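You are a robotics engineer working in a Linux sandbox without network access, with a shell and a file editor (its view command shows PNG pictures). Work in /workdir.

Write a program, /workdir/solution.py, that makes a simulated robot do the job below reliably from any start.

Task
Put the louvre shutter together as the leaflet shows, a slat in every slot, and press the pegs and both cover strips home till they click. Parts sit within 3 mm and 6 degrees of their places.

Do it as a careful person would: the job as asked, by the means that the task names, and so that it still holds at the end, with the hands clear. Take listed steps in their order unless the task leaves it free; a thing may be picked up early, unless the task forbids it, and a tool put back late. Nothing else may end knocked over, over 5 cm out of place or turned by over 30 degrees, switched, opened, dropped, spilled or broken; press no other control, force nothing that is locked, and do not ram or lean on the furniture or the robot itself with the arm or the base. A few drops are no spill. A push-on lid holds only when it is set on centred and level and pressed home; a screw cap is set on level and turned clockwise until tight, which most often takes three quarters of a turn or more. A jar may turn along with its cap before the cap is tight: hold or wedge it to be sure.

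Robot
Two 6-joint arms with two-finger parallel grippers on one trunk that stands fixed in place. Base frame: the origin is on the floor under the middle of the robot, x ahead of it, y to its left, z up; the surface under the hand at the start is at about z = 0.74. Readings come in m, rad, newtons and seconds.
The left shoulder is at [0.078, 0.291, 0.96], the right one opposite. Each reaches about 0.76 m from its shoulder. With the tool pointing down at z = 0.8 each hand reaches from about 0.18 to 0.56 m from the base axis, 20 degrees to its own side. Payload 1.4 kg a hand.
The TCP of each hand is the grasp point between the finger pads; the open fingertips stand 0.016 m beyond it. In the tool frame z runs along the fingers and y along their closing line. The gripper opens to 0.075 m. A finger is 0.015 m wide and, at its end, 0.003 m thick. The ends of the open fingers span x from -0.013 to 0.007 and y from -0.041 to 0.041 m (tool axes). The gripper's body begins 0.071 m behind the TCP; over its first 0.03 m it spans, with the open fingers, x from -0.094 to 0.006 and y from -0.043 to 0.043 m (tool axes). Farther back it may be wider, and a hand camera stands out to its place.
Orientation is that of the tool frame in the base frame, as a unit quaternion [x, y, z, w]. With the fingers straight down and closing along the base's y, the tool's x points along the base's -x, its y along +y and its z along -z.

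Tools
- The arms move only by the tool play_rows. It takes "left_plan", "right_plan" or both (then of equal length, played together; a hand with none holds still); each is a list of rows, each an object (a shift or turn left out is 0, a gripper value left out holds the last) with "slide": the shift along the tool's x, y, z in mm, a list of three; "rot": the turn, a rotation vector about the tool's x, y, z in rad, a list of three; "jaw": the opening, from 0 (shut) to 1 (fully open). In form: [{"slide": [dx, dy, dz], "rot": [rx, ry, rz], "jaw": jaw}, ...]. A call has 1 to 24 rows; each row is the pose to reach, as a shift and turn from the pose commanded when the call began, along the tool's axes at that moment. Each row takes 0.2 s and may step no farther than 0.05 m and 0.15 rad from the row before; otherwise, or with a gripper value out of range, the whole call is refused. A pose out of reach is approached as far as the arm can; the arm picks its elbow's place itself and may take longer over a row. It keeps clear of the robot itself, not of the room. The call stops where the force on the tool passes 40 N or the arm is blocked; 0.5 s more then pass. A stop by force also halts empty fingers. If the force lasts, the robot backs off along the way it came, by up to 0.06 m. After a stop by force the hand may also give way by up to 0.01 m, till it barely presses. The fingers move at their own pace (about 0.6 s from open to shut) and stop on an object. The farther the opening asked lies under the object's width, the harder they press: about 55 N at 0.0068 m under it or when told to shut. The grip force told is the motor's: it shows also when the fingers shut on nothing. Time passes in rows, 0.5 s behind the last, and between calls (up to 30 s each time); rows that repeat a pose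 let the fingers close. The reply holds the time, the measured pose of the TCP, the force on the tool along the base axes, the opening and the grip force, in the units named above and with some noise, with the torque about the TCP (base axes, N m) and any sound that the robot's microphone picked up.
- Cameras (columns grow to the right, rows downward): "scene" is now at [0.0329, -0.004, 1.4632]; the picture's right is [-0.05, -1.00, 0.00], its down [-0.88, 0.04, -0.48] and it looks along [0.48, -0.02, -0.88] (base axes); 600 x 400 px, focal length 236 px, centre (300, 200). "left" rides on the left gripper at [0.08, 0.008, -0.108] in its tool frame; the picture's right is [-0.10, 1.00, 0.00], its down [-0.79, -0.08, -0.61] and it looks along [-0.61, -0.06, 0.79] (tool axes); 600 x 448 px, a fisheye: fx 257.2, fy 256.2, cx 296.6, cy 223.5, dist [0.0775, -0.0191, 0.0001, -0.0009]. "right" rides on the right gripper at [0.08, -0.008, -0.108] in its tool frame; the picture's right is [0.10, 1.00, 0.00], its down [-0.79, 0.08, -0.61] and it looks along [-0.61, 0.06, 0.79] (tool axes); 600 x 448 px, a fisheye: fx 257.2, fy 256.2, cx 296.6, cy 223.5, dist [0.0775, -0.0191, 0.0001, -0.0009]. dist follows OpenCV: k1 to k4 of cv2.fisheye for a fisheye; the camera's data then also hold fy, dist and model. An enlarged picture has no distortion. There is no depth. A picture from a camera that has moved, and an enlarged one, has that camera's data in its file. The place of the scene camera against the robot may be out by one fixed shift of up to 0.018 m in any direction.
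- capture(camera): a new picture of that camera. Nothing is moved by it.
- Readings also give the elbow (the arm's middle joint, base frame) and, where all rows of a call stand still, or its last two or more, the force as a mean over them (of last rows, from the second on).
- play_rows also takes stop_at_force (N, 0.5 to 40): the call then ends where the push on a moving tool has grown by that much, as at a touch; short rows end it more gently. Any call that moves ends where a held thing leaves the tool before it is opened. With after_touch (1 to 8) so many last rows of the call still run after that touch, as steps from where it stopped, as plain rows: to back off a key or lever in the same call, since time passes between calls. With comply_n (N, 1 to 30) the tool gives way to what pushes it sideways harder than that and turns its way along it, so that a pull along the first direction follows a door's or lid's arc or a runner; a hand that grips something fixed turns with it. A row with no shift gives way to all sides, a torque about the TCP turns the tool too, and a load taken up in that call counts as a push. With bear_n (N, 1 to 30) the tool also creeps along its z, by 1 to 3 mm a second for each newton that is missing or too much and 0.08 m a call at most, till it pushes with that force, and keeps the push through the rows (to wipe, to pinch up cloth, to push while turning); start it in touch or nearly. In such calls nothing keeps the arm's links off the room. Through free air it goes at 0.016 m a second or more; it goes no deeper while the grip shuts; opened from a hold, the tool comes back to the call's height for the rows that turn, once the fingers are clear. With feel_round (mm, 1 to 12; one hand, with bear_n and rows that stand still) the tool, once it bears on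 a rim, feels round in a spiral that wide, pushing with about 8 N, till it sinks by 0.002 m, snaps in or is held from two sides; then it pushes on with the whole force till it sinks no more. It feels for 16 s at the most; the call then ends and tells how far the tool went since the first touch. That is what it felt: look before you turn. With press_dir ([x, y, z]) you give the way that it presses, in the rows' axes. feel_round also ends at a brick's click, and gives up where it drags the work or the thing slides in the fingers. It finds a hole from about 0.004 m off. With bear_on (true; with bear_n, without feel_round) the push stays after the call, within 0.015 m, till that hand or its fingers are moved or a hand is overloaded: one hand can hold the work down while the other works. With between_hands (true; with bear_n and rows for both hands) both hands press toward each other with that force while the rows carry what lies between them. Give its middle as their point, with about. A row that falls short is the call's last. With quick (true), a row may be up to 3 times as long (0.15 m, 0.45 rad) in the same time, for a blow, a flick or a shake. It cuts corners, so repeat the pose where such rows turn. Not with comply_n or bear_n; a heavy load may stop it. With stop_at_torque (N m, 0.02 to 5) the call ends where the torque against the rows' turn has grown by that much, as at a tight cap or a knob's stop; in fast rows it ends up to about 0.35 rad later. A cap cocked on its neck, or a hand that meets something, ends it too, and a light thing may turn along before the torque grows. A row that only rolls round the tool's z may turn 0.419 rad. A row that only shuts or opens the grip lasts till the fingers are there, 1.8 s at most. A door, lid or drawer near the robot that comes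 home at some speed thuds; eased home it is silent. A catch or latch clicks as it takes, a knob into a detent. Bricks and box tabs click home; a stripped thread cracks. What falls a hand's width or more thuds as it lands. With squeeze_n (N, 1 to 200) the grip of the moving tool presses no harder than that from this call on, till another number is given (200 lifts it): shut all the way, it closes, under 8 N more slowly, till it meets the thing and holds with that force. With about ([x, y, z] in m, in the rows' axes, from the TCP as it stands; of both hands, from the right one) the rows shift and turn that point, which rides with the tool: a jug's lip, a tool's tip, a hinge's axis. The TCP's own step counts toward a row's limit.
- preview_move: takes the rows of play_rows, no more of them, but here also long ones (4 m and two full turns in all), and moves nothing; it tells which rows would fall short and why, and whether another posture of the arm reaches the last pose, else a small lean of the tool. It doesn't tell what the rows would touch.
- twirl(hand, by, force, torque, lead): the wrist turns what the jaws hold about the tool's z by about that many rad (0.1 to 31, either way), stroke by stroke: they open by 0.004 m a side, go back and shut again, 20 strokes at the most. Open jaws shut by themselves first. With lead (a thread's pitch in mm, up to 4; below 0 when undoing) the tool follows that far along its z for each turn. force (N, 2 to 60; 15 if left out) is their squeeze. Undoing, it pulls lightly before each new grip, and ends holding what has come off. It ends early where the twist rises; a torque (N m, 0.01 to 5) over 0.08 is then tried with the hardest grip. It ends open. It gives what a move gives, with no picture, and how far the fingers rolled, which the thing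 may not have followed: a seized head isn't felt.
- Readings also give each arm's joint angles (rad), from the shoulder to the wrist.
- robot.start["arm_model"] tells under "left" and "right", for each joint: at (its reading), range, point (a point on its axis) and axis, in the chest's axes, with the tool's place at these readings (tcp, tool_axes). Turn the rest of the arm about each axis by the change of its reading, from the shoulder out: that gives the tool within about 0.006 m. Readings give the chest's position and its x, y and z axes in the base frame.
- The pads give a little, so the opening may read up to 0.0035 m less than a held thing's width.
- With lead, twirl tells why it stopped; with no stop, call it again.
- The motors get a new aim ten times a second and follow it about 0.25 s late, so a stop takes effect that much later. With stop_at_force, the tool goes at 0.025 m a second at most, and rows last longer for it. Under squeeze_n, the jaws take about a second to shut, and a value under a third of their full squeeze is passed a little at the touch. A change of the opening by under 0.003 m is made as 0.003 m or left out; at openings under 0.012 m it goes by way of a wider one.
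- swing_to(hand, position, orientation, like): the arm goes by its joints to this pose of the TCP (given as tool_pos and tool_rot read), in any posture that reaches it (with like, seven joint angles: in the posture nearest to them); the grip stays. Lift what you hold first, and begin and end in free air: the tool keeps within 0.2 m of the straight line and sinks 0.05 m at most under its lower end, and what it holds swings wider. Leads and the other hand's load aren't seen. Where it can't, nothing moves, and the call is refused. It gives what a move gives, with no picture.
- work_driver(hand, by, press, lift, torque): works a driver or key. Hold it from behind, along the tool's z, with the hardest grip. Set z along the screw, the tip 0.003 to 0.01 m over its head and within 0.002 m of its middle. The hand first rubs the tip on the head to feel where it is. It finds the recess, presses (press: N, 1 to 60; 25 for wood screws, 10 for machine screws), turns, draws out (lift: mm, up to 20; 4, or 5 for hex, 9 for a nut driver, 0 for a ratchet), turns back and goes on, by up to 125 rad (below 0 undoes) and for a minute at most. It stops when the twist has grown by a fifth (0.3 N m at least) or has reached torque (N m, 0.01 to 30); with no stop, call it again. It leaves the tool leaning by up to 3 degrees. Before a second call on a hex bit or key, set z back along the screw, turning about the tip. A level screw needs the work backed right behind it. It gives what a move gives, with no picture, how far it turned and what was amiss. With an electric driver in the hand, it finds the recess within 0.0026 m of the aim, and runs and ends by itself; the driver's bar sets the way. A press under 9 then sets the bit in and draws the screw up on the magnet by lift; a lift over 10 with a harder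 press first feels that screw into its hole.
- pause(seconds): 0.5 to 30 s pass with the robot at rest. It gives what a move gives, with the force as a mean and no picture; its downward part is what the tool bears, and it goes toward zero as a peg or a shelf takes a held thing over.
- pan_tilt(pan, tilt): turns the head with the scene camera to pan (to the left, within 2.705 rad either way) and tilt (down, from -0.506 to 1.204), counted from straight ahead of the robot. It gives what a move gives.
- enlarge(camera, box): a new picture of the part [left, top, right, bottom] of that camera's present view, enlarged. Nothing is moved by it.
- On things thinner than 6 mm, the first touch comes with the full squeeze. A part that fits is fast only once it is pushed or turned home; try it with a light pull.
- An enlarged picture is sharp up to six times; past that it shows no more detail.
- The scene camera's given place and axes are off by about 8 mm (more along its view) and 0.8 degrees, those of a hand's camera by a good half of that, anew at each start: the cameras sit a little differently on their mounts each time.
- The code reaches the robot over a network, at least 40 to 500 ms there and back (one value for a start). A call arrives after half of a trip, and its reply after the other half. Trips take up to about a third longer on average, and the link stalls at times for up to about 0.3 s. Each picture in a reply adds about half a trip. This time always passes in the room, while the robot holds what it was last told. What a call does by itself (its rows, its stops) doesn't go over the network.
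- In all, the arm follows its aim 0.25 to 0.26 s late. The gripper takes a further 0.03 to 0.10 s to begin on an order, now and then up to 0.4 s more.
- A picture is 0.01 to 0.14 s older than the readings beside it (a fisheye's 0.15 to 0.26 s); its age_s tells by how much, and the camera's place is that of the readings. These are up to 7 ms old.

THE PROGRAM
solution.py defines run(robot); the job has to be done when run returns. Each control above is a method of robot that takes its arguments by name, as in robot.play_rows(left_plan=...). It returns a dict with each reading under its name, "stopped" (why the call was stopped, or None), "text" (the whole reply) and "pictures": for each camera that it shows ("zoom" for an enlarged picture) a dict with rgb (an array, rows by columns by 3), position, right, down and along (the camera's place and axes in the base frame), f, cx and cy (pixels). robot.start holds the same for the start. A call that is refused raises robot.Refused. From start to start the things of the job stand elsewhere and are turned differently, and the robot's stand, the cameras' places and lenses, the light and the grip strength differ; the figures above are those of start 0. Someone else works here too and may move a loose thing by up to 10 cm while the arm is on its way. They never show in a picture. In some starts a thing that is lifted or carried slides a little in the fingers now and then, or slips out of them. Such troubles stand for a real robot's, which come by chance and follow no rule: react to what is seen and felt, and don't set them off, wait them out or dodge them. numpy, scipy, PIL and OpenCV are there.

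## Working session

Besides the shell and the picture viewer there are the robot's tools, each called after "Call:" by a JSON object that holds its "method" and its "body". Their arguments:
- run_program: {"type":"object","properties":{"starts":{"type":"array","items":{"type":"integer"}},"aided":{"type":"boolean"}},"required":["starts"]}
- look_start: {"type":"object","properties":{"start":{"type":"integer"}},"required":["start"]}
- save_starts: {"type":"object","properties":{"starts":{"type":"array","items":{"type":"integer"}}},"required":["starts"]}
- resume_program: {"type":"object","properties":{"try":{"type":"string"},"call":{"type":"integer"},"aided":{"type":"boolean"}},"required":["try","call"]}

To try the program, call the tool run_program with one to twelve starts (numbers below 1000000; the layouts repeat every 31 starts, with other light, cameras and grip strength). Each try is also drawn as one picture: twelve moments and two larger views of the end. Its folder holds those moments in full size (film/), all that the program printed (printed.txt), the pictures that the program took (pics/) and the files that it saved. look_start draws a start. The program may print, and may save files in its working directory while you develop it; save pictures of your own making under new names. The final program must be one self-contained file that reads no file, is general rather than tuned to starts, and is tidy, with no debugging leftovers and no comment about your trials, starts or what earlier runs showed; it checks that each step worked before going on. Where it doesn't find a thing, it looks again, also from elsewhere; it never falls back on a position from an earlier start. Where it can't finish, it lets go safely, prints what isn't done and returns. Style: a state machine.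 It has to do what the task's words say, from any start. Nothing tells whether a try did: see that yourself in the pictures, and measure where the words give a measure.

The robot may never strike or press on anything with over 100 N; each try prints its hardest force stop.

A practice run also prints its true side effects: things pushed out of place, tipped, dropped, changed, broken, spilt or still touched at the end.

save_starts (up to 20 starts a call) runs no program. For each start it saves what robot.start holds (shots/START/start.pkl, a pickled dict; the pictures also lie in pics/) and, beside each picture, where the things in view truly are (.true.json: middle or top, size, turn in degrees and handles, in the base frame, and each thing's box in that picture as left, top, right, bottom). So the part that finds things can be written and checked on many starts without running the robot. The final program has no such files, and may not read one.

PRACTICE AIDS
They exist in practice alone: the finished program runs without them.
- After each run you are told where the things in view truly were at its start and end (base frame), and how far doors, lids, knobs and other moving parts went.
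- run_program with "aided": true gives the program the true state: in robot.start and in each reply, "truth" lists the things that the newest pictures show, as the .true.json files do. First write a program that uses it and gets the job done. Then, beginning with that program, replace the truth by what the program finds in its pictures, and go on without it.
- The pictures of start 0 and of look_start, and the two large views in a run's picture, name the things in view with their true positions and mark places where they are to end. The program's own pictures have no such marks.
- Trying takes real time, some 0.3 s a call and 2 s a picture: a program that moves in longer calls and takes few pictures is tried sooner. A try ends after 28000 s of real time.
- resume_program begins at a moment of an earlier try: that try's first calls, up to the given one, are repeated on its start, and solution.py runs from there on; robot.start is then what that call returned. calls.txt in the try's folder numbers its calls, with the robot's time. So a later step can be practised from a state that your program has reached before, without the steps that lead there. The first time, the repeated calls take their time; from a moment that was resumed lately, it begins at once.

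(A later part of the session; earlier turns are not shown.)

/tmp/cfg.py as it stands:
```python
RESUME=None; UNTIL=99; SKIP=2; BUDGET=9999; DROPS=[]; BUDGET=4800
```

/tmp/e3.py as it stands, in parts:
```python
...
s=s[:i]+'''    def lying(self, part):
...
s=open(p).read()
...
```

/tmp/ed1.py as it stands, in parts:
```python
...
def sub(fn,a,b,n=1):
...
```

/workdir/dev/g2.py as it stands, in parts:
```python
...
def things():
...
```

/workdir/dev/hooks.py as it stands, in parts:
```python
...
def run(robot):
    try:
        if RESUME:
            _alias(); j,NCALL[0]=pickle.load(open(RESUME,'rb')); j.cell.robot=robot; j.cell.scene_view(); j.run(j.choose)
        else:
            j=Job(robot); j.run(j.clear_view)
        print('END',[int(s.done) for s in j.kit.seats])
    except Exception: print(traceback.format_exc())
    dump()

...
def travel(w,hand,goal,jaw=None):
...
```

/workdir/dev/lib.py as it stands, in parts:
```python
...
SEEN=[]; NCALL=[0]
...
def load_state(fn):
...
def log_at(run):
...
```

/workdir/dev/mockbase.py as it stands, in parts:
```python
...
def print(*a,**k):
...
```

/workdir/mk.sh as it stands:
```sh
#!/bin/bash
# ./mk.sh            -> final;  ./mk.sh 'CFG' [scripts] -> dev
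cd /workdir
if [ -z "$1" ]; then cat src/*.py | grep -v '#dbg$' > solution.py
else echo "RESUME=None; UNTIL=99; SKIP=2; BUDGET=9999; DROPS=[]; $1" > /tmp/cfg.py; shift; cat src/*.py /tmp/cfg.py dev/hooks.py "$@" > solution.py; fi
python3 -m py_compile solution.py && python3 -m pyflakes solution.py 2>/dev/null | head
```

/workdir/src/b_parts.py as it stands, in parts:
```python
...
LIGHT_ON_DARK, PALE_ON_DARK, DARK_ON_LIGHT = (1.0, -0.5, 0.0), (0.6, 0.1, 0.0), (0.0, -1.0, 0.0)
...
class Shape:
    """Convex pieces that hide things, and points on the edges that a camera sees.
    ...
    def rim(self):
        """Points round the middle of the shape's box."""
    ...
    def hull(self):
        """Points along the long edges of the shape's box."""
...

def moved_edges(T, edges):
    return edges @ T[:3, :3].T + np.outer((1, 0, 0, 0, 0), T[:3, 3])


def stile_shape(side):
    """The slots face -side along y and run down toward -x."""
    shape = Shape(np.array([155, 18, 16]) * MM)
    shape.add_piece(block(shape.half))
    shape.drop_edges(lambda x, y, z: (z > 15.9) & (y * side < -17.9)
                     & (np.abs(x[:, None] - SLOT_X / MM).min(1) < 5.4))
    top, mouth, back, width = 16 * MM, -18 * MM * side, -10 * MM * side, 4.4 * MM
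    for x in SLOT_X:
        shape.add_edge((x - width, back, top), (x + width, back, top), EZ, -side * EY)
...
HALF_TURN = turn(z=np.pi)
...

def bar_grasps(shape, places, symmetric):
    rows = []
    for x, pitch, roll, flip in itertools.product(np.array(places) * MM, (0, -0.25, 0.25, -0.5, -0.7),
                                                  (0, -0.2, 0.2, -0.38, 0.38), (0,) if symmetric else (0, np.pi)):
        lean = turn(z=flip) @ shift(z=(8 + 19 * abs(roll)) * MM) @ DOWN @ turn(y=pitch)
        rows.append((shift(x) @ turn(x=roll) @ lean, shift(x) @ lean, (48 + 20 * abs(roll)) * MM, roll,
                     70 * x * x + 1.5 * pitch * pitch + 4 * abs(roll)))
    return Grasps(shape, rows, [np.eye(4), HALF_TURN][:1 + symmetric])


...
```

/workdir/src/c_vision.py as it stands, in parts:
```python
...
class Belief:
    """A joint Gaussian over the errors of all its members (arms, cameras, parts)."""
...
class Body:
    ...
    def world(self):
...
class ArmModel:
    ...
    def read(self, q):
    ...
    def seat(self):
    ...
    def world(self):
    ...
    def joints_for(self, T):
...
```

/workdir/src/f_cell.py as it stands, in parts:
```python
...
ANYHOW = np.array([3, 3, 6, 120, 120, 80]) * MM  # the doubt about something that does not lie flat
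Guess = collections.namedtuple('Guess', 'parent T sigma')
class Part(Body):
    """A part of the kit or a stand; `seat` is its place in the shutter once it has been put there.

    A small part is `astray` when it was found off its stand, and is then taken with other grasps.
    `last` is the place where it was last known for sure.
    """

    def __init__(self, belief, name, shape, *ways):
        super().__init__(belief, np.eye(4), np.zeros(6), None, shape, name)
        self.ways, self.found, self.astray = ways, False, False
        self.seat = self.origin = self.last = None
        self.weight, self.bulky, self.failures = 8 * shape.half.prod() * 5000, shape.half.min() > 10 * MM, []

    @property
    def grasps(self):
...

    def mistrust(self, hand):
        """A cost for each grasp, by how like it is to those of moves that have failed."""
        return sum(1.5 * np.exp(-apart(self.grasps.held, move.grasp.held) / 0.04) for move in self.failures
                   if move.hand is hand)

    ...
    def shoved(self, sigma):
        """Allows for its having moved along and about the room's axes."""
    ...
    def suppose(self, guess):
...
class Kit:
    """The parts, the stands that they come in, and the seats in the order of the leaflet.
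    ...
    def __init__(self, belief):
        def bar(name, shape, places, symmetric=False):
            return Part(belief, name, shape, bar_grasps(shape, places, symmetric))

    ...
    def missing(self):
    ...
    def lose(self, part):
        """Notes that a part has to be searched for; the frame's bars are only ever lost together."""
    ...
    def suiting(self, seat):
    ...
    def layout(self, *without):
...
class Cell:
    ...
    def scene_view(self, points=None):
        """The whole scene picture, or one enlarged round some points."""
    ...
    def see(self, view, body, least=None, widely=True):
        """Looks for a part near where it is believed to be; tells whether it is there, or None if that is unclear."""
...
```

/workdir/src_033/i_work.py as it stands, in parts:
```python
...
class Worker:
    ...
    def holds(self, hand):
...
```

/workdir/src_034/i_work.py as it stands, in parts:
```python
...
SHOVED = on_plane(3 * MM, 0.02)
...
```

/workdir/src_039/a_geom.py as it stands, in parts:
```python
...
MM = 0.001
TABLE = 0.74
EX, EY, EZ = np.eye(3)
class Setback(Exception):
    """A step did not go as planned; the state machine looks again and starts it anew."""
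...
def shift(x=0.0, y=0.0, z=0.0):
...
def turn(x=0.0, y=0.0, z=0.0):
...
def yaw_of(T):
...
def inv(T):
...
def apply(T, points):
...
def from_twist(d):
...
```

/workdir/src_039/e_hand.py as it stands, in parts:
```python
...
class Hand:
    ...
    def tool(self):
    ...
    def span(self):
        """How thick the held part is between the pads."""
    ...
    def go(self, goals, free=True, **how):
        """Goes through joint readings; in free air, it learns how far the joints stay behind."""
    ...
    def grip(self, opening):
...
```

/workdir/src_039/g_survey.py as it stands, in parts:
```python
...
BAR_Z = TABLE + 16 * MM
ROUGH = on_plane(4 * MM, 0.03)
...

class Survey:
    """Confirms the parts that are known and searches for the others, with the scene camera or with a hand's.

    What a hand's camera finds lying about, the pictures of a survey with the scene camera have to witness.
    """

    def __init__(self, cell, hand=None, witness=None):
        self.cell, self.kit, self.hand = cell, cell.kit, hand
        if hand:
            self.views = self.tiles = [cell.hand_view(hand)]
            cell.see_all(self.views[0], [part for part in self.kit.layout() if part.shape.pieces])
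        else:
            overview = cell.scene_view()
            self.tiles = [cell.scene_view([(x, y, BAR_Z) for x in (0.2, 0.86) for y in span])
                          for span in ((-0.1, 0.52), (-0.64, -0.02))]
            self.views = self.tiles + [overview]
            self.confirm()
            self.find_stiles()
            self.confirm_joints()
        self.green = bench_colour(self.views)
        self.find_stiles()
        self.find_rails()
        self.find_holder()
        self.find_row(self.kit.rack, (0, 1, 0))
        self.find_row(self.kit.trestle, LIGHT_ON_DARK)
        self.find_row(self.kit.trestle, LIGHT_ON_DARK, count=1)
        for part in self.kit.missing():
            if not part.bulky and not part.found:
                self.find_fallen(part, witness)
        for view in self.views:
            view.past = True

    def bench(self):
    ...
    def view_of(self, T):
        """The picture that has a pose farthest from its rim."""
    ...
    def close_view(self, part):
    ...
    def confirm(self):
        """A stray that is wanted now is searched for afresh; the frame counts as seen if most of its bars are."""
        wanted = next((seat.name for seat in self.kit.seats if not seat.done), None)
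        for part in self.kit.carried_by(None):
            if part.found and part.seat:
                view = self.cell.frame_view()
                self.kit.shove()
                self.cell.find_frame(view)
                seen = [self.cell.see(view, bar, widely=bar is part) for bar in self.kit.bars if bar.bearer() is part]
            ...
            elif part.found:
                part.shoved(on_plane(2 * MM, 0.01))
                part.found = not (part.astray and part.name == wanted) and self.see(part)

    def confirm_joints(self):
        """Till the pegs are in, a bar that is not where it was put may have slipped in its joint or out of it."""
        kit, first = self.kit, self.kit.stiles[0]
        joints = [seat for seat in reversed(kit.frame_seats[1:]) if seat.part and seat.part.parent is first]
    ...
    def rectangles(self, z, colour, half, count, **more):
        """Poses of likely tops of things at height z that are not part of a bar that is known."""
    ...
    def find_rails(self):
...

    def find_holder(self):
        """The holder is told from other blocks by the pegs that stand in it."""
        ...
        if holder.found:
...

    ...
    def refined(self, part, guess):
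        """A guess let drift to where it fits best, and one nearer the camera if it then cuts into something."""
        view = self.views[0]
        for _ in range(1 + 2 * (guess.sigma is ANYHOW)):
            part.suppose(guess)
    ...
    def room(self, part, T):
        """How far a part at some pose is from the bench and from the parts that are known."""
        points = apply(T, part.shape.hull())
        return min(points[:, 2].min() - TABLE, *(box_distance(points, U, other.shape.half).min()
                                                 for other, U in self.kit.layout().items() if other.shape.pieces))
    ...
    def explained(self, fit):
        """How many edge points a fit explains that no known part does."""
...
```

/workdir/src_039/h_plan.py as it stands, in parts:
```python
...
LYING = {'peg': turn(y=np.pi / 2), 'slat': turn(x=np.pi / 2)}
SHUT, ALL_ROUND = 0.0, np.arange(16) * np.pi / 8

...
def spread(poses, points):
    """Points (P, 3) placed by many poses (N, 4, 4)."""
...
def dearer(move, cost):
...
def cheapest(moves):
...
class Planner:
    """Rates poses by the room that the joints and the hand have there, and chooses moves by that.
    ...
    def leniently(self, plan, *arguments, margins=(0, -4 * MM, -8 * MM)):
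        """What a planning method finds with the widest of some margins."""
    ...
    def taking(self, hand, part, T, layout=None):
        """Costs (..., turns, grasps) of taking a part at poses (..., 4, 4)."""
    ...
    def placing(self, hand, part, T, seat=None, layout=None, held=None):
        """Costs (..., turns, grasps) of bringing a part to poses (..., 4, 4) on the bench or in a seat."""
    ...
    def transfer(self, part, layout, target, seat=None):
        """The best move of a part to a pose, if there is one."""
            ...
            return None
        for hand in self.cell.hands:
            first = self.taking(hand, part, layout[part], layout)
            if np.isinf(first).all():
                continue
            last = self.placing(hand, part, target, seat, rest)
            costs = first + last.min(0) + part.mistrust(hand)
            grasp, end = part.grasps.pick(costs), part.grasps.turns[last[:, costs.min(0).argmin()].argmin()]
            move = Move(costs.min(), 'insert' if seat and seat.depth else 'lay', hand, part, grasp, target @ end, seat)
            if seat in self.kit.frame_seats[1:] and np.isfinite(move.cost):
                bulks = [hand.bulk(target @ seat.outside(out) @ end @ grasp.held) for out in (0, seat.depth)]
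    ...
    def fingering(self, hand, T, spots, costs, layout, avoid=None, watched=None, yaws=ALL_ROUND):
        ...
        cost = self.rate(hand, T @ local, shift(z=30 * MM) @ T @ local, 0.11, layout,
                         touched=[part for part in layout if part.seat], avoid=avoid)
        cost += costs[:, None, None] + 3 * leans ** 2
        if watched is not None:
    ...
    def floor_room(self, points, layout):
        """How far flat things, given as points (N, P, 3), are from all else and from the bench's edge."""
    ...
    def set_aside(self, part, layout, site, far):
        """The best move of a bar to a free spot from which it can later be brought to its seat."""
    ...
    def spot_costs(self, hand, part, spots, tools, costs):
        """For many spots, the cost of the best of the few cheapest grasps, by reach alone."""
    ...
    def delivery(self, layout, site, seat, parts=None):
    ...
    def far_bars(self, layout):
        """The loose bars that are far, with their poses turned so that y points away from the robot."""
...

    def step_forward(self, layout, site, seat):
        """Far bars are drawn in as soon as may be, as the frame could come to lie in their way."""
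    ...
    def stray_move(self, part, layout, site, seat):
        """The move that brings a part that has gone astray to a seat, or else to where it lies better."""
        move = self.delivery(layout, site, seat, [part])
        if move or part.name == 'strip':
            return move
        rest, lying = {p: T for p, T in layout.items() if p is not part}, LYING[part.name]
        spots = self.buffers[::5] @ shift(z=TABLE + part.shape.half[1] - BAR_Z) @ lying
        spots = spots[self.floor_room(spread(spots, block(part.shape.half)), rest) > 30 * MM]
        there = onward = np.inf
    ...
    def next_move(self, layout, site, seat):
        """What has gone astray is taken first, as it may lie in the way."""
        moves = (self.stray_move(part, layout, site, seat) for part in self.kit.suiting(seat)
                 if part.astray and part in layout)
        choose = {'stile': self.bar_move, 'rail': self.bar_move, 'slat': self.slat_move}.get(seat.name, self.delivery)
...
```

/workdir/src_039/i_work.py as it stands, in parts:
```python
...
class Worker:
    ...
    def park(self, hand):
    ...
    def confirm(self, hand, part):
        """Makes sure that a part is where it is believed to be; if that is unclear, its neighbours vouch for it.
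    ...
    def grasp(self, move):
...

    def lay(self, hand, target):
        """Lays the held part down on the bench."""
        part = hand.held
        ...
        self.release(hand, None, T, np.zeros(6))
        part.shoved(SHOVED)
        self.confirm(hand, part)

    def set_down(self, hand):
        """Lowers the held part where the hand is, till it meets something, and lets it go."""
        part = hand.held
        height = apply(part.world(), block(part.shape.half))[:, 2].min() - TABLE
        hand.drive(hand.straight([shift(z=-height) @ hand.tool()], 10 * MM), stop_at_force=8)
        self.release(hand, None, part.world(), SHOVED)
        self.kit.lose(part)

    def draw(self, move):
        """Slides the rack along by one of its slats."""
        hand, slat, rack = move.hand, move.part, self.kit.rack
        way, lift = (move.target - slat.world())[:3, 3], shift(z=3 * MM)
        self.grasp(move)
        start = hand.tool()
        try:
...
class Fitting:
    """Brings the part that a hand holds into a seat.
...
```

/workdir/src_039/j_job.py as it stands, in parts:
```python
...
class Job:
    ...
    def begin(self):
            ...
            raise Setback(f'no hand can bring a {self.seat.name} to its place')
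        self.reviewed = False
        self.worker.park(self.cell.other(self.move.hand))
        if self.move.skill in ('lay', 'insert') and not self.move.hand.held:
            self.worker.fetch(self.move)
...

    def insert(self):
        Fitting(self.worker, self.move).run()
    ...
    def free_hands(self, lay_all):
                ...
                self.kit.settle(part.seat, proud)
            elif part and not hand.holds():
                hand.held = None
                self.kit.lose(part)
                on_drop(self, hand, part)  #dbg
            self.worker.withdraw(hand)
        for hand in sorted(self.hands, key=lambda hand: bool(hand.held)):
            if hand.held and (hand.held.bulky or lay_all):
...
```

View /tmp/a.png

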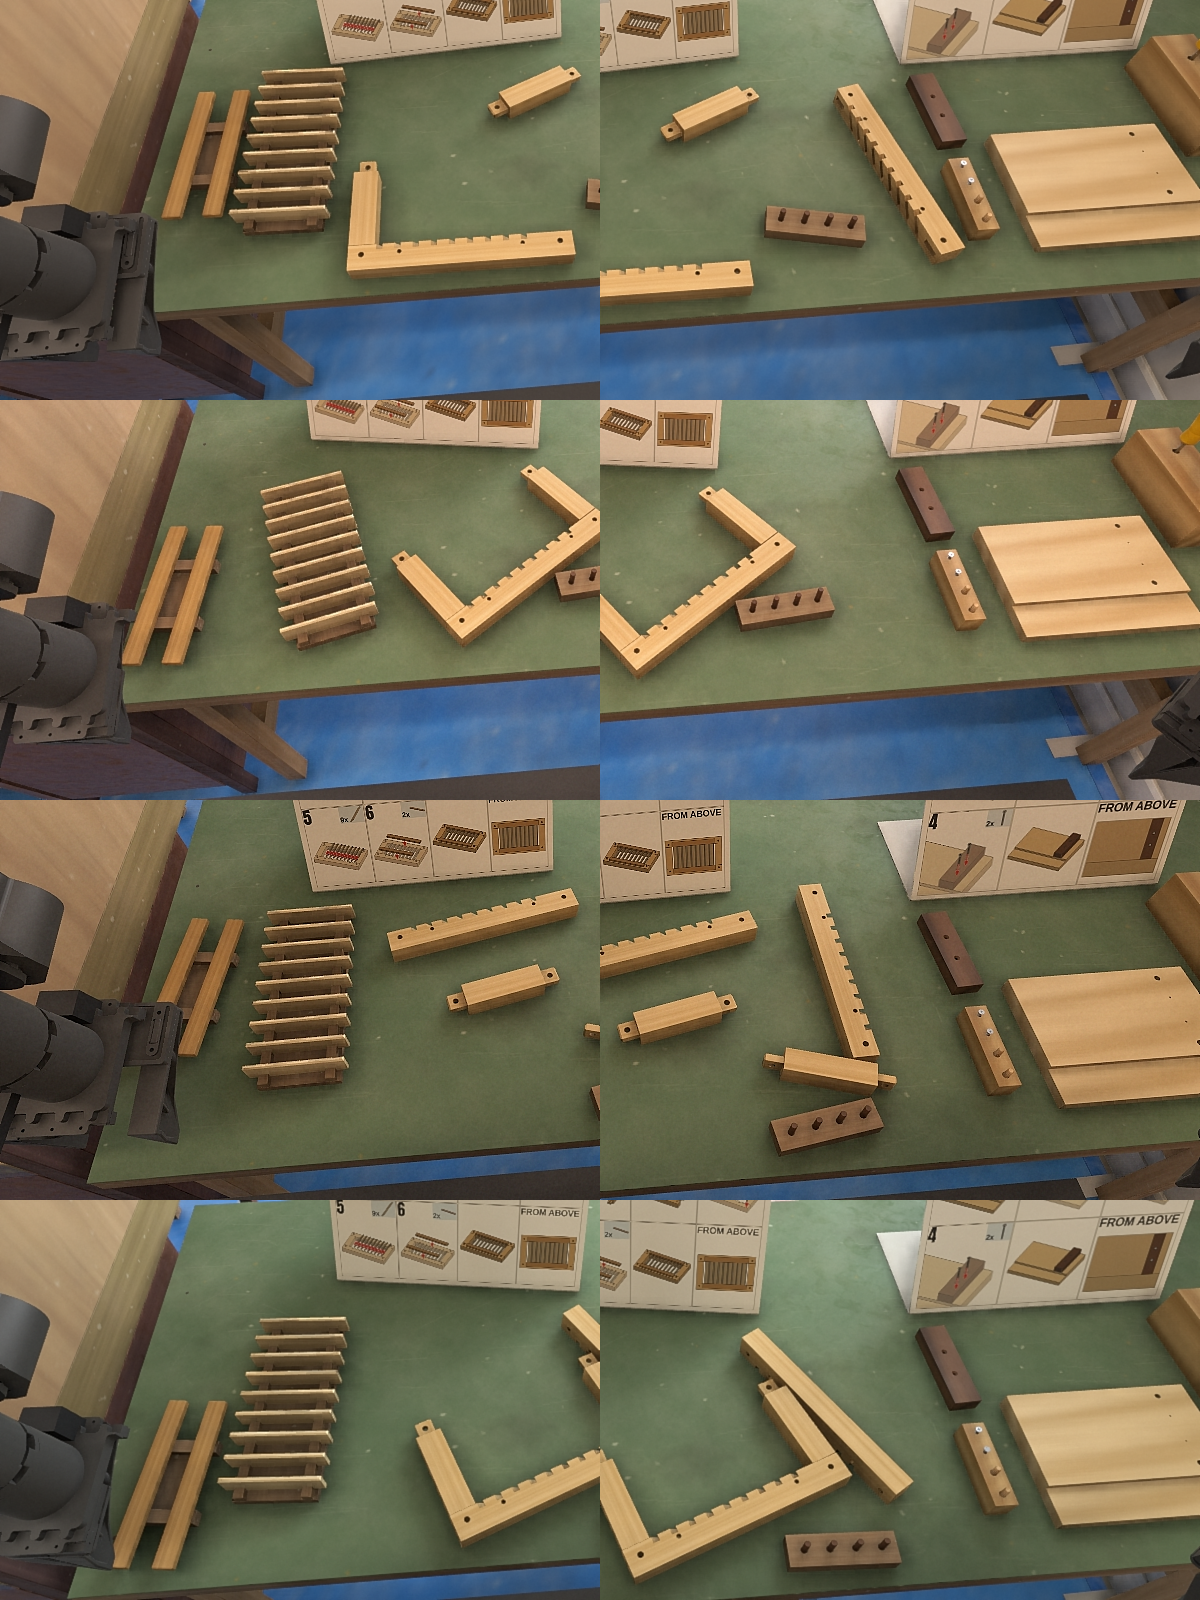

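```bash
cd /workdir && cat dev/replay.py; grep -n 'vertices' src/*.py; for r in 034_start17 035_start13 035_start4 036_start5 036_start18 036_start2 039_start57 039_start55; do echo $r $(ls runs/$r | grep survey | tr '\n' ' '); done; grep -h -B1 -A1 'is not in the fingers' runs/03[5-9]*/out.txt | cut -c1-150 | head -40
```

```text
"""replay(run, state_n, until, hook): re-runs a try's own program on its recorded replies."""
import pickle,sys,types,io,os,builtins
class Done(BaseException): pass
def replay(run,n0,until,patch=None,quiet=True):
    d=f'/workdir/runs/{run}'
    calls={c['n']:c for c in pickle.load(open(d+'/calls.pkl','rb'))}
    pics={}; f=open(d+'/logs.pkl','rb')
    while True:
        try: l=pickle.load(f); pics[l['n']]=l
        except EOFError: break
    os.makedirs('/tmp/rp',exist_ok=True); os.chdir('/tmp/rp')
    m=types.ModuleType('<run_path>'); sys.modules['<run_path>']=m; G=m.__dict__
    exec(compile(open(d+'/solution.py').read(),'sol','exec'),G)
    G['_alias']=lambda:None; G['save_state']=lambda j:None
    G['print']=(lambda *a,**k:None) if quiet else builtins.print
    class Robot:
        class Refused(Exception): pass
        def __getattr__(s,name):
            def f(**a):
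                n=G['NCALL'][0]+1
                if n>until: raise Done
                if name in('capture','enlarge'):
                    l=pics[n]; assert l['cam']==a['camera'],(n,l['cam'],a)
                    return {'pictures':{a['camera'] if name=='capture' else 'zoom':l['pic']}}
                assert calls[n]['control']==name
                return calls[n]['r']
            return f
    j,G['NCALL'][0]=pickle.load(open(f'{d}/state_{n0}.pkl','rb')); j.cell.robot=Robot()
    last=max(n for n,l in pics.items() if n<=n0 and l['cam']=='scene' and l['box'] is None)
    j.cell.overview=G['View'](pics[last]['pic'],j.cell.head)
    if patch: patch(G,j)
    try: j.run(j.choose)
    except Done: pass
    return G,j
src/b_parts.py:38:        self.pieces, self.vertices, self.edges = [], np.zeros((0, 3)), np.zeros((0, 5, 3))
src/b_parts.py:62:        self.vertices = np.vstack([self.vertices, points[hull.vertices]])
034_start17
035_start13
035_start4
036_start5 survey_23.pkl survey_340.pkl survey_443.pkl survey_591.pkl survey_621.pkl survey_649.pkl survey_93.pkl
036_start18 survey_142.pkl survey_167.pkl survey_190.pkl survey_213.pkl survey_236.pkl survey_259.pkl survey_282.pkl survey_44.pkl
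036_start2 survey_101.pkl survey_121.pkl survey_129.pkl survey_137.pkl survey_145.pkl survey_153.pkl survey_27.pkl survey_84.pkl
039_start57 survey_130.pkl survey_21.pkl survey_624.pkl
039_start55 survey_121.pkl survey_152.pkl survey_183.pkl survey_205.pkl survey_21.pkl survey_236.pkl survey_267.pkl survey_289.pkl
893 r at grasp [ 0.7 -3.6 -0.6 -3.8 -0.1  4.3] F [ 1.1 -1.1  1.6] w 55.4
Setback: the rail is not in the fingers
FALLEN strip False [(0.13, 'strip rack', [558.0, 292.0, 761.0], [-0.0, 0.0, 1.0]), (0.11, 'strip rack', [559.0, 348.0, 761.0], [-0.0, 0.0, 1.0]), (0.0
--
789 r at grasp [  5.1  -2.2  -5.1  11.8   8.5 -16.1] F [-3.7 -2.   3. ] w 42.5
Setback: the slat is not in the fingers
DROP slat [418.1 131.5 771. ]
--
1007 l at grasp [  4.1   5.1  -4.5  -2.2   1.5 -15.6] F [0.3 2.7 3.2] w 31.9
Setback: the strip is not in the fingers
DROP strip [579.8  86.9 778.2]
--
881 l at grasp [ 3.3  1.1 -4.  -5.2  8.9 -9. ] F [-3.2  1.7  2.6] w 38.0
Setback: the strip is not in the fingers
DROP strip [544.6  47.7 777.7]
```

```bash
cd /workdir && cp -r src src_ctx21 && cat > /tmp/e2.py <<'E'
exec(open('/tmp/ed1.py').read())
sub('b_parts.py',"self.pieces, self.vertices, self.edges = [], np.zeros((0, 3)), np.zeros((0, 5, 3))","self.pieces, self.edges = [], np.zeros((0, 5, 3))")
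sub('b_parts.py',"        self.vertices = np.vstack([self.vertices, points[hull.vertices]])\n","")
sub('b_parts.py','''def moved_edges(T, edges):
    return edges @ T[:3, :3].T + np.outer((1, 0, 0, 0, 0), T[:3, 3])
''','''def moved_edges(T, edges):
    return edges @ T[:3, :3].T + np.outer((1, 0, 0, 0, 0), T[:3, 3])


def rolled(shape, quarters):
    """A bar's shape after so many quarter turns about its length, with the bench as far below its origin as before."""
    T = turn(x=quarters * np.pi / 2)
    other = Shape(np.abs(T[:3, :3] @ shape.half), shape.colour)
    T[2, 3] = other.half[2] - shape.half[2]
    other.pieces, other.edges = [planes @ inv(T) for planes in shape.pieces], moved_edges(T, shape.edges)
    return other
''')
sub('b_parts.py','''def bar_grasps(shape, places, symmetric):
    rows = []''','''def bar_grasps(shape, places, symmetric, astray=False):
    """A bar that has gone astray is held higher up, so that it can be set on an edge."""
    rows = []''')
sub('b_parts.py',"shift(z=(8 + 19 * abs(roll)) * MM)","shift(z=max(8 + 19 * abs(roll), 16 * astray) * MM)")
sub('f_cell.py','''    A small part is `astray` when it was found off its stand, and is then taken with other grasps.
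    `last` is the place where it was last known for sure.
''','''    A part is `astray` when it was found lying otherwise than it came, and is then taken with other grasps.
    A bar may have rolled over by some `quarters` of a turn. `last` is where it was last known for sure.
''')
sub('f_cell.py',"self.ways, self.found, self.astray = ways, False, False","self.ways, self.upright, self.found, self.astray, self.quarters = ways, shape, False, False, 0")
sub('f_cell.py','''    def mistrust(self, hand):''','''    def lie(self, quarters):
        self.quarters, self.shape, self.astray = quarters, rolled(self.upright, quarters), quarters > 0

    def mistrust(self, hand):''')
sub('f_cell.py',"return Part(belief, name, shape, bar_grasps(shape, places, symmetric))","return Part(belief, name, shape, *(bar_grasps(shape, places, symmetric, astray) for astray in (0, 1)))")
# survey
sub('g_survey.py','''        self.find_rails()
        self.find_holder()''','''        self.find_rails()
        for bar in self.kit.bars:
            if not hand and not bar.seat and bar.last is not None:
                self.find_rolled(bar)
        self.find_holder()''')
sub('g_survey.py','''                part.found = not (part.astray and part.name == wanted) and self.see(part)
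''','''                part.found = not (part.astray and part.name == wanted) and self.see(part)
        for bar in self.kit.bars:
            if not bar.found:
                bar.lie(0)
''')
sub('g_survey.py','''    def find_holder(self):''','''    def rate_lie(self, bar, guess, quarters, view):
        """How many more edge points speak for a way that a bar may lie than against it, and that way as fitted."""
        bar.lie(quarters)
        bar.suppose(guess)
        fit = self.cell.fit(view, bar)
        T = guess.T @ from_twist(fit.offset)
        rests = -10 * MM < self.room(bar, T) < 8 * MM
        return Lie((self.explained(fit) - fit.count / 2) * rests, fit.score * rests, quarters, guess._replace(T=T))

    def lies(self, bar, height, seeds):
        """The ways that a bar may lie at the best place that the pictures show for it, at about some height."""
        half, faces = ((0.155, 0.017), range(4)) if bar in self.kit.stiles else ((0.06, 0.017), range(2))
        guesses = [Guess(None, T @ shift(x * MM, 0, -18 * MM), ANYHOW if height else ROUGH) for x in (0, 15, -15)
                   for T in self.rectangles(BAR_Z + 18 * MM + height, LIGHT_ON_DARK, half, 8)]
        guesses = sum((self.refined(bar, guess) for guess in guesses), []) if height else guesses + seeds
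        lies = [self.rate_lie(bar, guess, quarters, self.view_of(guess.T)) for guess in guesses for quarters in (0, 1)]
        if not lies:
            return []
        guess = max(lies, key=lambda lie: lie.votes).guess
        bar.suppose(guess)
        view = self.close_view(bar)
        return [self.rate_lie(bar, guess._replace(T=guess.T @ flip), quarters, view)
                for flip in (np.eye(4), HALF_TURN) for quarters in faces]

    def find_rolled(self, bar):
        """A bar that has been handled and is not plainly upright may lie on another face, or on other things."""
        seeds, bar.found = [Guess(None, bar.world(), ROUGH)] * bar.found, False
        lies = [self.rate_lie(bar, guess, 0, self.close_view(bar)) for guess in seeds]
        for height in (0, 24 * MM):
            if not lies or max(lies, key=lambda lie: lie.votes).score < 0.8:
                lies += self.lies(bar, height, seeds)
        print('LIES', bar.name, [(round(lie.votes), round(float(lie.score), 2), lie.quarters, mm(lie.guess.T[:3, 3]).round().tolist(), round(float(yaw_of(lie.guess.T)), 2)) for lie in lies])  #dbg
        lie = max(lies, key=lambda lie: lie.votes - 15 * (lie.guess.sigma is ANYHOW) - 8 * bool(lie.quarters),
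                  default=None)
        bar.lie(lie.quarters if lie and lie.score > 0.6 else 0)
        if lie and lie.score > 0.6:
            bar.suppose(lie.guess)
            bar.astray |= lie.guess.sigma is ANYHOW
            bar.found = self.cell.see(self.close_view(bar), bar, widely=False)

    def find_holder(self):''')
sub('g_survey.py','''

class Survey:''','''Lie = collections.namedtuple('Lie', 'votes score quarters guess')


class Survey:''')
sub('g_survey.py',"""        view = self.views[0]
        for _ in range(1 + 2""","""        view = self.view_of(guess.T)
        for _ in range(1 + 2""")
sub('g_survey.py',"        points = apply(T, part.shape.hull())\n        return min(","        points = apply(T, np.vstack([part.shape.hull(), part.shape.rim()]))\n        return min(")
# planner
sub('h_plan.py',"SHUT, ALL_ROUND = 0.0,","TIPPED = np.radians(58)\nSHUT, ALL_ROUND = 0.0,")
sub('h_plan.py','''    def step_forward(self, layout, site, seat):''','''    def tipping(self, bar, layout):
        """The move that sets a bar that has rolled over on an edge, from which it tips onto its next face."""
        rest, moves = {p: T for p, T in layout.items() if p is not bar}, []
        for sense in (bar.quarters - 2,) if bar in self.kit.stiles and bar.quarters != 2 else (1, -1):
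            edge = shift(0, -sense * bar.shape.half[1], TABLE - BAR_Z)
            swept = np.vstack([bar.shape.rim() - sense * way * EY for way in (0, 45 * MM)])
            room = self.floor_room(spread(self.buffers, swept), rest)
            spots, room = self.buffers[room > 10 * MM] @ edge @ turn(x=sense * TIPPED) @ inv(edge), room[room > 10 * MM]
            cost = 0.03 / room + np.min([
                self.spot_costs(hand, bar, spots, bar.grasps.held, self.taking(hand, bar, layout[bar], layout).min(0))
                for hand in self.cell.hands], 0)
            for k in np.argsort(cost)[:16]:
                move = self.transfer(bar, layout, spots[k]) if np.isfinite(cost[k]) else None
                moves.append(move and dearer(move, 0.03 / room[k])._replace(skill='tip'))
        return cheapest(moves)

    def step_forward(self, layout, site, seat):''')
sub('h_plan.py','''        """The move that brings a part that has gone astray to a seat, or else to where it lies better."""
        move = self.delivery(layout, site, seat, [part])
''','''        """The move that brings a part that has gone astray to a seat, or else to where it lies better."""
        if part.bulky:
            far = self.far_bars(layout)
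            move = self.tipping(part, layout) if part.quarters else None
            return move or (None if part in far else self.set_aside(part, layout, site, far))
        move = self.delivery(layout, site, seat, [part])
''')
sub('h_plan.py','''for part in self.kit.suiting(seat)
                 if part.astray and part in layout)''','''for part in layout
                 if part.astray and (part.bulky or part.name == seat.name))''')
# worker
sub('i_work.py','''    def lay(self, hand, target):
        """Lays the held part down on the bench."""''','''    def lower(self, hand, target):
        """Brings the held part down on the bench and lets it go."""''')
sub('i_work.py','''        part.shoved(SHOVED)
        self.confirm(hand, part)

    def set_down''','''        part.shoved(SHOVED)

    def lay(self, hand, target):
        part = hand.held
        self.lower(hand, target)
        if part.bulky:
            part.lie(part.quarters)
        self.confirm(hand, part)

    def tip(self, hand, target):
        """Sets the held bar on an edge and lets it tip over; where it comes to lie has to be looked for."""
        bar = hand.held
        self.lower(hand, target)
        self.kit.lose(bar)
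        hand.way_out = [shift(z=up) @ hand.tool() @ shift(z=-15 * MM) for up in (0, 40 * MM)]

    def set_down''')
sub('j_job.py',"if self.move.skill in ('lay', 'insert') and not","if self.move.skill in ('lay', 'tip', 'insert') and not")
sub('j_job.py','''        self.reviewed = False
        self.worker.park(self.cell.other(self.move.hand))''','''        if self.move.seat and self.move.part.quarters:
            raise Setback(f'no hand can turn the {self.seat.name} upright')
        self.reviewed = False
        self.worker.park(self.cell.other(self.move.hand))''')
sub('j_job.py','''    def insert(self):''','''    def tip(self):
        self.worker.tip(self.move.hand, self.move.target)
        return self.recover

    def insert(self):''')
sub('j_job.py','''            elif part and not hand.holds():
                hand.held = None
''','''            elif part and not hand.holds():
                hand.grip(SHUT)
                if hand.width > 2.5 * MM:
                    self.worker.set_down(hand)
                hand.held = None
''')
E
python3 /tmp/e2.py && ./mk.sh 'BUDGET=4800' && cat > dev/t25.py <<'E'
exec(open('/workdir/dev/lib.py').read())
def mm(v): return np.round(np.asarray(v)*1e3,1)
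def upgrade(j):
    fresh=Kit(Belief())
    for p,q in zip(j.kit.parts,fresh.parts):
        p.upright=p.shape=q.shape; p.ways=q.ways; p.quarters=0
    return j
def resurvey(run,n):
    j=upgrade(load_state(f'/workdir/runs/{run}/survey_{n}.pkl')); L=log_at(run); c=j.cell
    pics=[L[k]['pic'] for k in sorted(L) if k>n][:3]; queue=list(pics)
    def picture(camera,box=None):
        if queue: return queue.pop(0)
        mid=(box[:2]+box[2:])/2
        cands=[L[k] for k in range(n+2,n+9) if k in L and L[k]['cam']=='scene' and L[k]['box'] is not None]
        def ok(l): b=l['box']; return np.minimum(box[:2]-b[:2],b[2:]-box[2:]).min()
        best=max(cands,key=lambda l:min(ok(l),-2)+100/(l['box'][2]-l['box'][0])); return best['pic']
    c.picture=picture; SEEN.clear(); t=time.time(); j.scene=Survey(c)
    print(run,n,round(time.time()-t),'s missing',[p.name for p in j.kit.missing()],[(b.name,b.quarters,b.astray,mm(b.world()[:3,3])) for b in j.kit.bars if not b.seat])
    return j
if __name__=='__main__':
    for a in sys.argv[1:]:
        r,n=a.split(':'); j=resurvey(r,int(n))
        if any(b.astray for b in j.kit.bars):
            j.planner=Planner(j.cell,j.scene.bench()); t=time.time(); seat=next(s for s in j.kit.seats if not s.done)
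            m=j.planner.leniently(j.planner.next_move,j.kit.layout(),j.kit.stiles[0].world() if j.kit.seats[0].part else j.site,seat)
            print(round(time.time()-t),'s',m and (m.skill,m.hand.name,m.part.name,round(m.cost,2),m.grasp.roll,mm(m.grasp.held[:3,3]),m.target.round(3)))
E
python3 dev/t25.py 039_start55:121 036_start2:27 039_start57:130 036_start5:93 2>&1 | cut -c1-1500
```

```text
Traceback (most recent call last):
  File "/workdir/dev/t25.py", line 22, in <module>
    r,n=a.split(':'); j=resurvey(r,int(n))
                        ~~~~~~~~^^^^^^^^^^
  File "/workdir/dev/t25.py", line 17, in resurvey
    c.picture=picture; SEEN.clear(); t=time.time(); j.scene=Survey(c)
                                                            ~~~~~~^^^
  File "/workdir/src/g_survey.py", line 40, in __init__
    self.find_rolled(bar)
    ~~~~~~~~~~~~~~~~^^^^^
  File "/workdir/src/g_survey.py", line 201, in find_rolled
    seeds, bar.found = [Guess(None, bar.world(), ROUGH)] * bar.found, False
                       ~~~~~~~~~~~~~~~~~~~~~~~~~~~~~~~~~~^~~~~~~~~~~
TypeError: can't multiply sequence by non-int of type 'numpy.bool'
```

```bash
cd /workdir && python3 - <<'E'
exec(open('/tmp/ed1.py').read())
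sub('g_survey.py',"[Guess(None, bar.world(), ROUGH)] * bar.found, False","[Guess(None, bar.world(), ROUGH)] * bool(bar.found), False")
E
python3 dev/t25.py 039_start55:121 036_start2:27 039_start57:130 036_start5:93 2>&1 | cut -c1-1500
```

```text
LIES stile [(-2, 0.5, 0, [446.0, -261.0, 756.0], 0.53), (102, 0.87, 1, [445.0, -259.0, 756.0], 0.53), (67, 0.73, 2, [446.0, -261.0, 756.0], 0.53), (128, 0.87, 3, [445.0, -259.0, 756.0], 0.53), (-8, 0.48, 0, [446.0, -261.0, 756.0], -2.61), (85, 0.76, 1, [445.0, -259.0, 756.0], -2.61), (67, 0.73, 2, [446.0, -261.0, 756.0], -2.61), (118, 0.88, 3, [445.0, -259.0, 756.0], -2.61)]
039_start55 121 53 s missing [] [('stile', 3, True, array([ 445.4, -259.1,  755.6]))]
1 s ('tip', 'right', 'stile', np.float64(3.05), np.float64(0.0), array([-60.,   0.,  16.]), array([[ 0.966, -0.137,  0.219,  0.477],
       [ 0.259,  0.512, -0.819, -0.02 ],
       [ 0.   ,  0.848,  0.53 ,  0.762],
       [ 0.   ,  0.   ,  0.   ,  1.   ]]))
Traceback (most recent call last):
  File "/workdir/dev/t25.py", line 22, in <module>
    r,n=a.split(':'); j=resurvey(r,int(n))
                        ~~~~~~~~^^^^^^^^^^
  File "/workdir/dev/t25.py", line 17, in resurvey
    c.picture=picture; SEEN.clear(); t=time.time(); j.scene=Survey(c)
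                                                            ~~~~~~^^^
  File "/workdir/src/g_survey.py", line 39, in __init__
    if not hand and not bar.seat and bar.last is not None:
                                     ^^^^^^^^
AttributeError: 'Part' object has no attribute 'last'
```

```bash
cd /workdir && python3 - <<'E'
s=open('dev/t25.py').read()
s=s.replace("p.quarters=0\n","p.quarters=0\n        if not hasattr(p,'last'): p.last=None if p.found else p.world()[:3,3]\n        if not hasattr(p,'astray'): p.astray=False\n")
s=s.replace("    return j\ndef resurvey","    for a in ('stocks','drawn'):\n        if not hasattr(j.kit,a): setattr(j.kit,a,getattr(fresh,a))\n    return j\ndef resurvey")
open('dev/t25.py','w').write(s)
E
python3 dev/t25.py 036_start2:27 039_start57:130 036_start5:93 036_start18:44 036_start18:142 039_start55:21 2>&1 | cut -c1-1500
```

```text
LIES rail [(3, 0.51, 0, [349.0, -251.0, 756.0], 1.3), (80, 0.86, 1, [347.0, -250.0, 756.0], 1.29), (3, 0.51, 0, [349.0, -251.0, 756.0], -1.84), (76, 0.82, 1, [347.0, -250.0, 756.0], -1.86)]
036_start2 27 19 s missing [] [('stile', 0, False, array([572.9, -39.3, 756. ])), ('stile', 0, False, array([ 514.1, -297.7,  755.9])), ('rail', 1, True, array([ 347.1, -249.5,  755.7])), ('rail', 0, False, array([448.6, -58.1, 756. ]))]
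3 s ('lay', 'right', 'rail', np.float64(2.13), np.float64(0.0), array([ 0.,  0., 16.]), array([[ 1.   ,  0.   ,  0.   ,  0.367],
       [-0.   ,  1.   ,  0.   , -0.4  ],
       [ 0.   ,  0.   ,  1.   ,  0.756],
       [ 0.   ,  0.   ,  0.   ,  1.   ]]))
LIES stile [(198, 0.93, 0, [564.0, -280.0, 756.0], 0.52)]
039_start57 130 9 s missing [] [('stile', 0, False, array([ 564.5, -279.9,  755.9]))]
LIES rail [(86, 0.83, 0, [512.0, -194.0, 756.0], 0.14)]
036_start5 93 8 s missing [] [('stile', 0, False, array([ 637.5, -342.7,  756. ])), ('rail', 0, False, array([ 511.5, -194.4,  756. ]))]
LIES rail [(94, 0.86, 0, [452.0, 89.0, 756.0], -0.04)]
036_start18 44 7 s missing [] [('stile', 0, False, array([ 505.6, -352.9,  756. ])), ('rail', 0, False, array([451.5,  88.7, 756. ])), ('rail', 0, False, array([ 698.7, -236.3,  756. ]))]
LIES stile [(-57, 0.52, 0, [546.0, 175.0, 756.0], 0.25), (-11, 0.47, 1, [542.0, 170.0, 756.0], 0.26), (-38, 0.51, 2, [545.0, 174.0, 756.0], 0.26), (-13, 0.47, 3, [542.0, 170.0, 756.0], 0.26), (-57, 0.47, 0, [548.0, 175.0, 756.0], -2.89), (-14, 0.48, 1, [542.0, 170.0, 756.0], -2.89), (-43, 0.53, 2, [545.0, 174.0, 756.0], -2.89), (-10, 0.47, 3, [542.0, 170.0, 756.0], -2.89), (8, 0.52, 0, [768.0, 91.0, 781.0], 1.51), (23, 0.62, 1, [770.0, 90.0, 782.0], 1.47), (0, 0.0, 2, [771.0, 91.0, 785.0], 1.46), (10, 0.54, 3, [770.0, 91.0, 782.0], 1.46), (0, 0.0, 0, [770.0, 91.0, 784.0], -1.61), (-5, 0.48, 1, [770.0, 91.0, 780.0], -1.65), (0, 0.0, 2, [771.0, 92.0, 785.0], -1.69), (10, 0.54, 3, [770.0, 91.0, 782.0], -1.67)]
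036_start18 142 79 s missing ['stile'] [('stile', 1, True, array([770. ,  90.5, 781.5]))]
MARGIN -8.0 False
0 s None
LIES rail [(96, 0.87, 0, [419.0, -111.0, 756.0], 0.63)]
039_start55 21 5 s missing [] [('stile', 0, False, array([538.4, -65.2, 756. ])), ('stile', 0, False, array([ 433.1, -380.8,  756. ])), ('rail', 0, False, array([334.6,   2.8, 756.1])), ('rail', 0, False, array([ 419.2, -111. ,  755.6]))]
```

```bash
cd /workdir && python3 - <<'E'
exec(open('/tmp/ed1.py').read())
s=open('src/h_plan.py').read()
a=s.index("            cost = 0.03 / room + np.min(["); b=s.index("        return cheapest(moves)\n\n    def step_forward")
s=s[:a]+'''            for hand in self.cell.hands:
                first = self.taking(hand, bar, layout[bar], layout).min(0)
                cost = 0.02 / room + self.spot_costs(hand, bar, spots, bar.grasps.held, first)
                near, few = np.argsort(cost)[:400], np.argsort(first)[:24]
                cost = (self.placing(hand, bar, spots[near], None, rest, bar.grasps.held[few]) + first[few]).min((1, 2))
                for k in near[np.argsort(cost + 0.02 / room[near])[:2]]:
                    move = self.transfer(bar, layout, spots[k])
                    moves.append(move and dearer(move, 0.02 / room[k])._replace(skill='tip'))
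'''+s[b:]
open('src/h_plan.py','w').write(s)
sub('g_survey.py',"""        bar.lie(lie.quarters if lie and lie.score > 0.6 else 0)
        if lie and lie.score > 0.6:
            bar.suppose(lie.guess)
""","""        bar.lie(0)
        if lie and lie.score > (0.7 if lie.quarters or lie.guess.sigma is ANYHOW else 0.55):
            bar.lie(lie.quarters)
            bar.suppose(lie.guess)
""")
E
python3 dev/t25.py 036_start2:27 039_start55:121 2>&1 | cut -c1-400
```

```text
LIES rail [(3, 0.51, 0, [349.0, -251.0, 756.0], 1.3), (80, 0.86, 1, [347.0, -250.0, 756.0], 1.29), (3, 0.51, 0, [349.0, -251.0, 756.0], -1.84), (76, 0.82, 1, [347.0, -250.0, 756.0], -1.86)]
036_start2 27 18 s missing [] [('stile', 0, False, array([572.9, -39.3, 756. ])), ('stile', 0, False, array([ 514.1, -297.7,  755.9])), ('rail', 1, True, array([ 347.1, -249.5,  755.7])), ('rail', 0, False, array([448.6, -58.1, 756. ]))]
4 s ('tip', 'right', 'rail', np.float64(1.99), np.float64(0.0), array([ 0.,  0., 16.]), array([[ 0.966, -0.137,  0.219,  0.347],
       [ 0.259,  0.512, -0.819,  0.08 ],
       [ 0.   ,  0.848,  0.53 ,  0.762],
       [ 0.   ,  0.   ,  0.   ,  1.   ]]))
LIES stile [(-2, 0.5, 0, [446.0, -261.0, 756.0], 0.53), (102, 0.87, 1, [445.0, -259.0, 756.0], 0.53), (67, 0.73, 2, [446.0, -261.0, 756.0], 0.53), (128, 0.87, 3, [445.0, -259.0, 756.0], 0.53), (-8, 0.48, 0, [446.0, -261.0, 756.0], -2.61), (85, 0.76, 1, [445.0, -259.0, 756.0], -2.61), (67, 0.73, 2, [446.0, -261.0, 756.0], -2.61), (118, 0.88, 3, [445.0, -259.0, 756.0], -2.61)]
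039_start55 121 42 s missing [] [('stile', 3, True, array([ 445.4, -259.1,  755.6]))]
1 s ('tip', 'right', 'stile', np.float64(2.69), np.float64(0.0), array([-60.,   0.,  16.]), array([[ 0.966, -0.137,  0.219,  0.477],
       [ 0.259,  0.512, -0.819, -0.02 ],
       [ 0.   ,  0.848,  0.53 ,  0.762],
       [ 0.   ,  0.   ,  0.   ,  1.   ]]))
```

```bash
cd /workdir && sed -n 118,123p runs/039_start55/calls.txt | cut -c1-150; python3 - <<'E'
s=open('dev/hooks.py').read()
s=s.replace("j.cell.robot=robot; j.cell.scene_view(); j.run(j.choose)","j.cell.robot=robot; upgrade(j)\n            if 'survey' in RESUME: j.run(j.survey)\n            else: j.cell.scene_view(); j.run(j.choose)")
s+='''
def upgrade(j):
    for p,q in zip(j.kit.parts,Kit(Belief()).parts):
        if not hasattr(p,'upright'): p.upright=p.shape=q.shape; p.ways=q.ways; p.quarters=0
_run=Fitting.run
def frun(f):
    h=f.hand
    if globals().get('DROPAT') and f.part.bulky and not f.part.seat:
        T=f.kit.stiles[0].world()@DROPAT.pop(0)@inv(f.part.T)
        f.worker.travel(h,h.arm.joints_for(T)); print(NCALL[0],'FORCED DROP',f.part.name,mm(f.part.world()[:3,3]))
        h.grip(h.span()+14*MM); h.grip(SHUT); raise Setback('forced drop')
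    return _run(f)
Fitting.run=frun
'''
open('dev/hooks.py','w').write(s)
E
./mk.sh "RESUME='/workdir/runs/039_start55/survey_121.pkl'; UNTIL=4; BUDGET=900; DROPAT=[flat(0.005,-0.085,0.075,0.12),flat(0.09,-0.11,0.075,0.0)]"
```

```text
118 259.7 s play_rows
119 261.5 s play_rows
120 264.7 s play_rows
121 269.4 s play_rows
122 269.5 s capture
123 269.6 s enlarge
```

Call:
{"method": "resume_program", "body": {"try": "039_start55", "call": 121}}

```text
start 55: the program ran to its end; ended at 488 s after 71 calls; force stops 0; side effects: none; picture: runs/040_start55/film.png
truly, at the start (base frame, m): slotted stile middle [0.557, -0.069, 0.756], turned -95.0 degrees; slotted stile middle [0.454, -0.384, 0.756], turned -9.0 degrees; tenoned rail middle [0.353, -0.002, 0.756], turned 47.0 degrees; tenoned rail middle [0.421, -0.188, 0.756], turned -56.0 degrees; louvre slat middle [0.341, 0.256, 0.768], turned -3.0 degrees; louvre slat middle [0.374, 0.254, 0.768], turned -3.0 degrees; louvre slat middle [0.407, 0.252, 0.768], turned -3.0 degrees; louvre slat middle [0.439, 0.25, 0.768], turned -3.0 degrees; louvre slat middle [0.472, 0.249, 0.768], turned -3.0 degrees; louvre slat middle [0.505, 0.247, 0.768], turned -3.0 degrees; louvre slat middle [0.538, 0.245, 0.768], turned -3.0 degrees; louvre slat middle [0.571, 0.244, 0.768], turned -3.0 degrees; louvre slat middle [0.604, 0.242, 0.768], turned -3.0 degrees; walnut peg middle [0.266, -0.2, 0.765], turned 88.0 degrees; walnut peg middle [0.264, -0.232, 0.765], turned 88.0 degrees; walnut peg middle [0.263, -0.264, 0.765], turned 88.0 degrees
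truly, at the end (base frame, m): slotted stile middle [0.317, -0.129, 0.756], turned 111.0 degrees; slotted stile middle [0.415, -0.353, 0.756], turned -165.0 degrees; tenoned rail middle [0.341, 0.027, 0.756], turned 111.0 degrees; tenoned rail middle [0.439, -0.227, 0.756], turned -67.0 degrees; louvre slat middle [0.341, 0.256, 0.768], turned -3.0 degrees; louvre slat middle [0.374, 0.254, 0.768], turned -3.0 degrees; louvre slat middle [0.407, 0.252, 0.768], turned -3.0 degrees; louvre slat middle [0.439, 0.25, 0.768], turned -3.0 degrees; louvre slat middle [0.472, 0.249, 0.768], turned -3.0 degrees; louvre slat middle [0.505, 0.247, 0.768], turned -3.0 degrees; louvre slat middle [0.538, 0.245, 0.768], turned -3.0 degrees; louvre slat middle [0.571, 0.244, 0.768], turned -3.0 degrees; louvre slat middle [0.604, 0.242, 0.768], turned -3.0 degrees; walnut peg middle [0.266, -0.2, 0.765], turned 88.0 degrees; walnut peg middle [0.264, -0.232, 0.765], turned 88.0 degrees; walnut peg middle [0.263, -0.264, 0.765], turned 88.0 degrees
```

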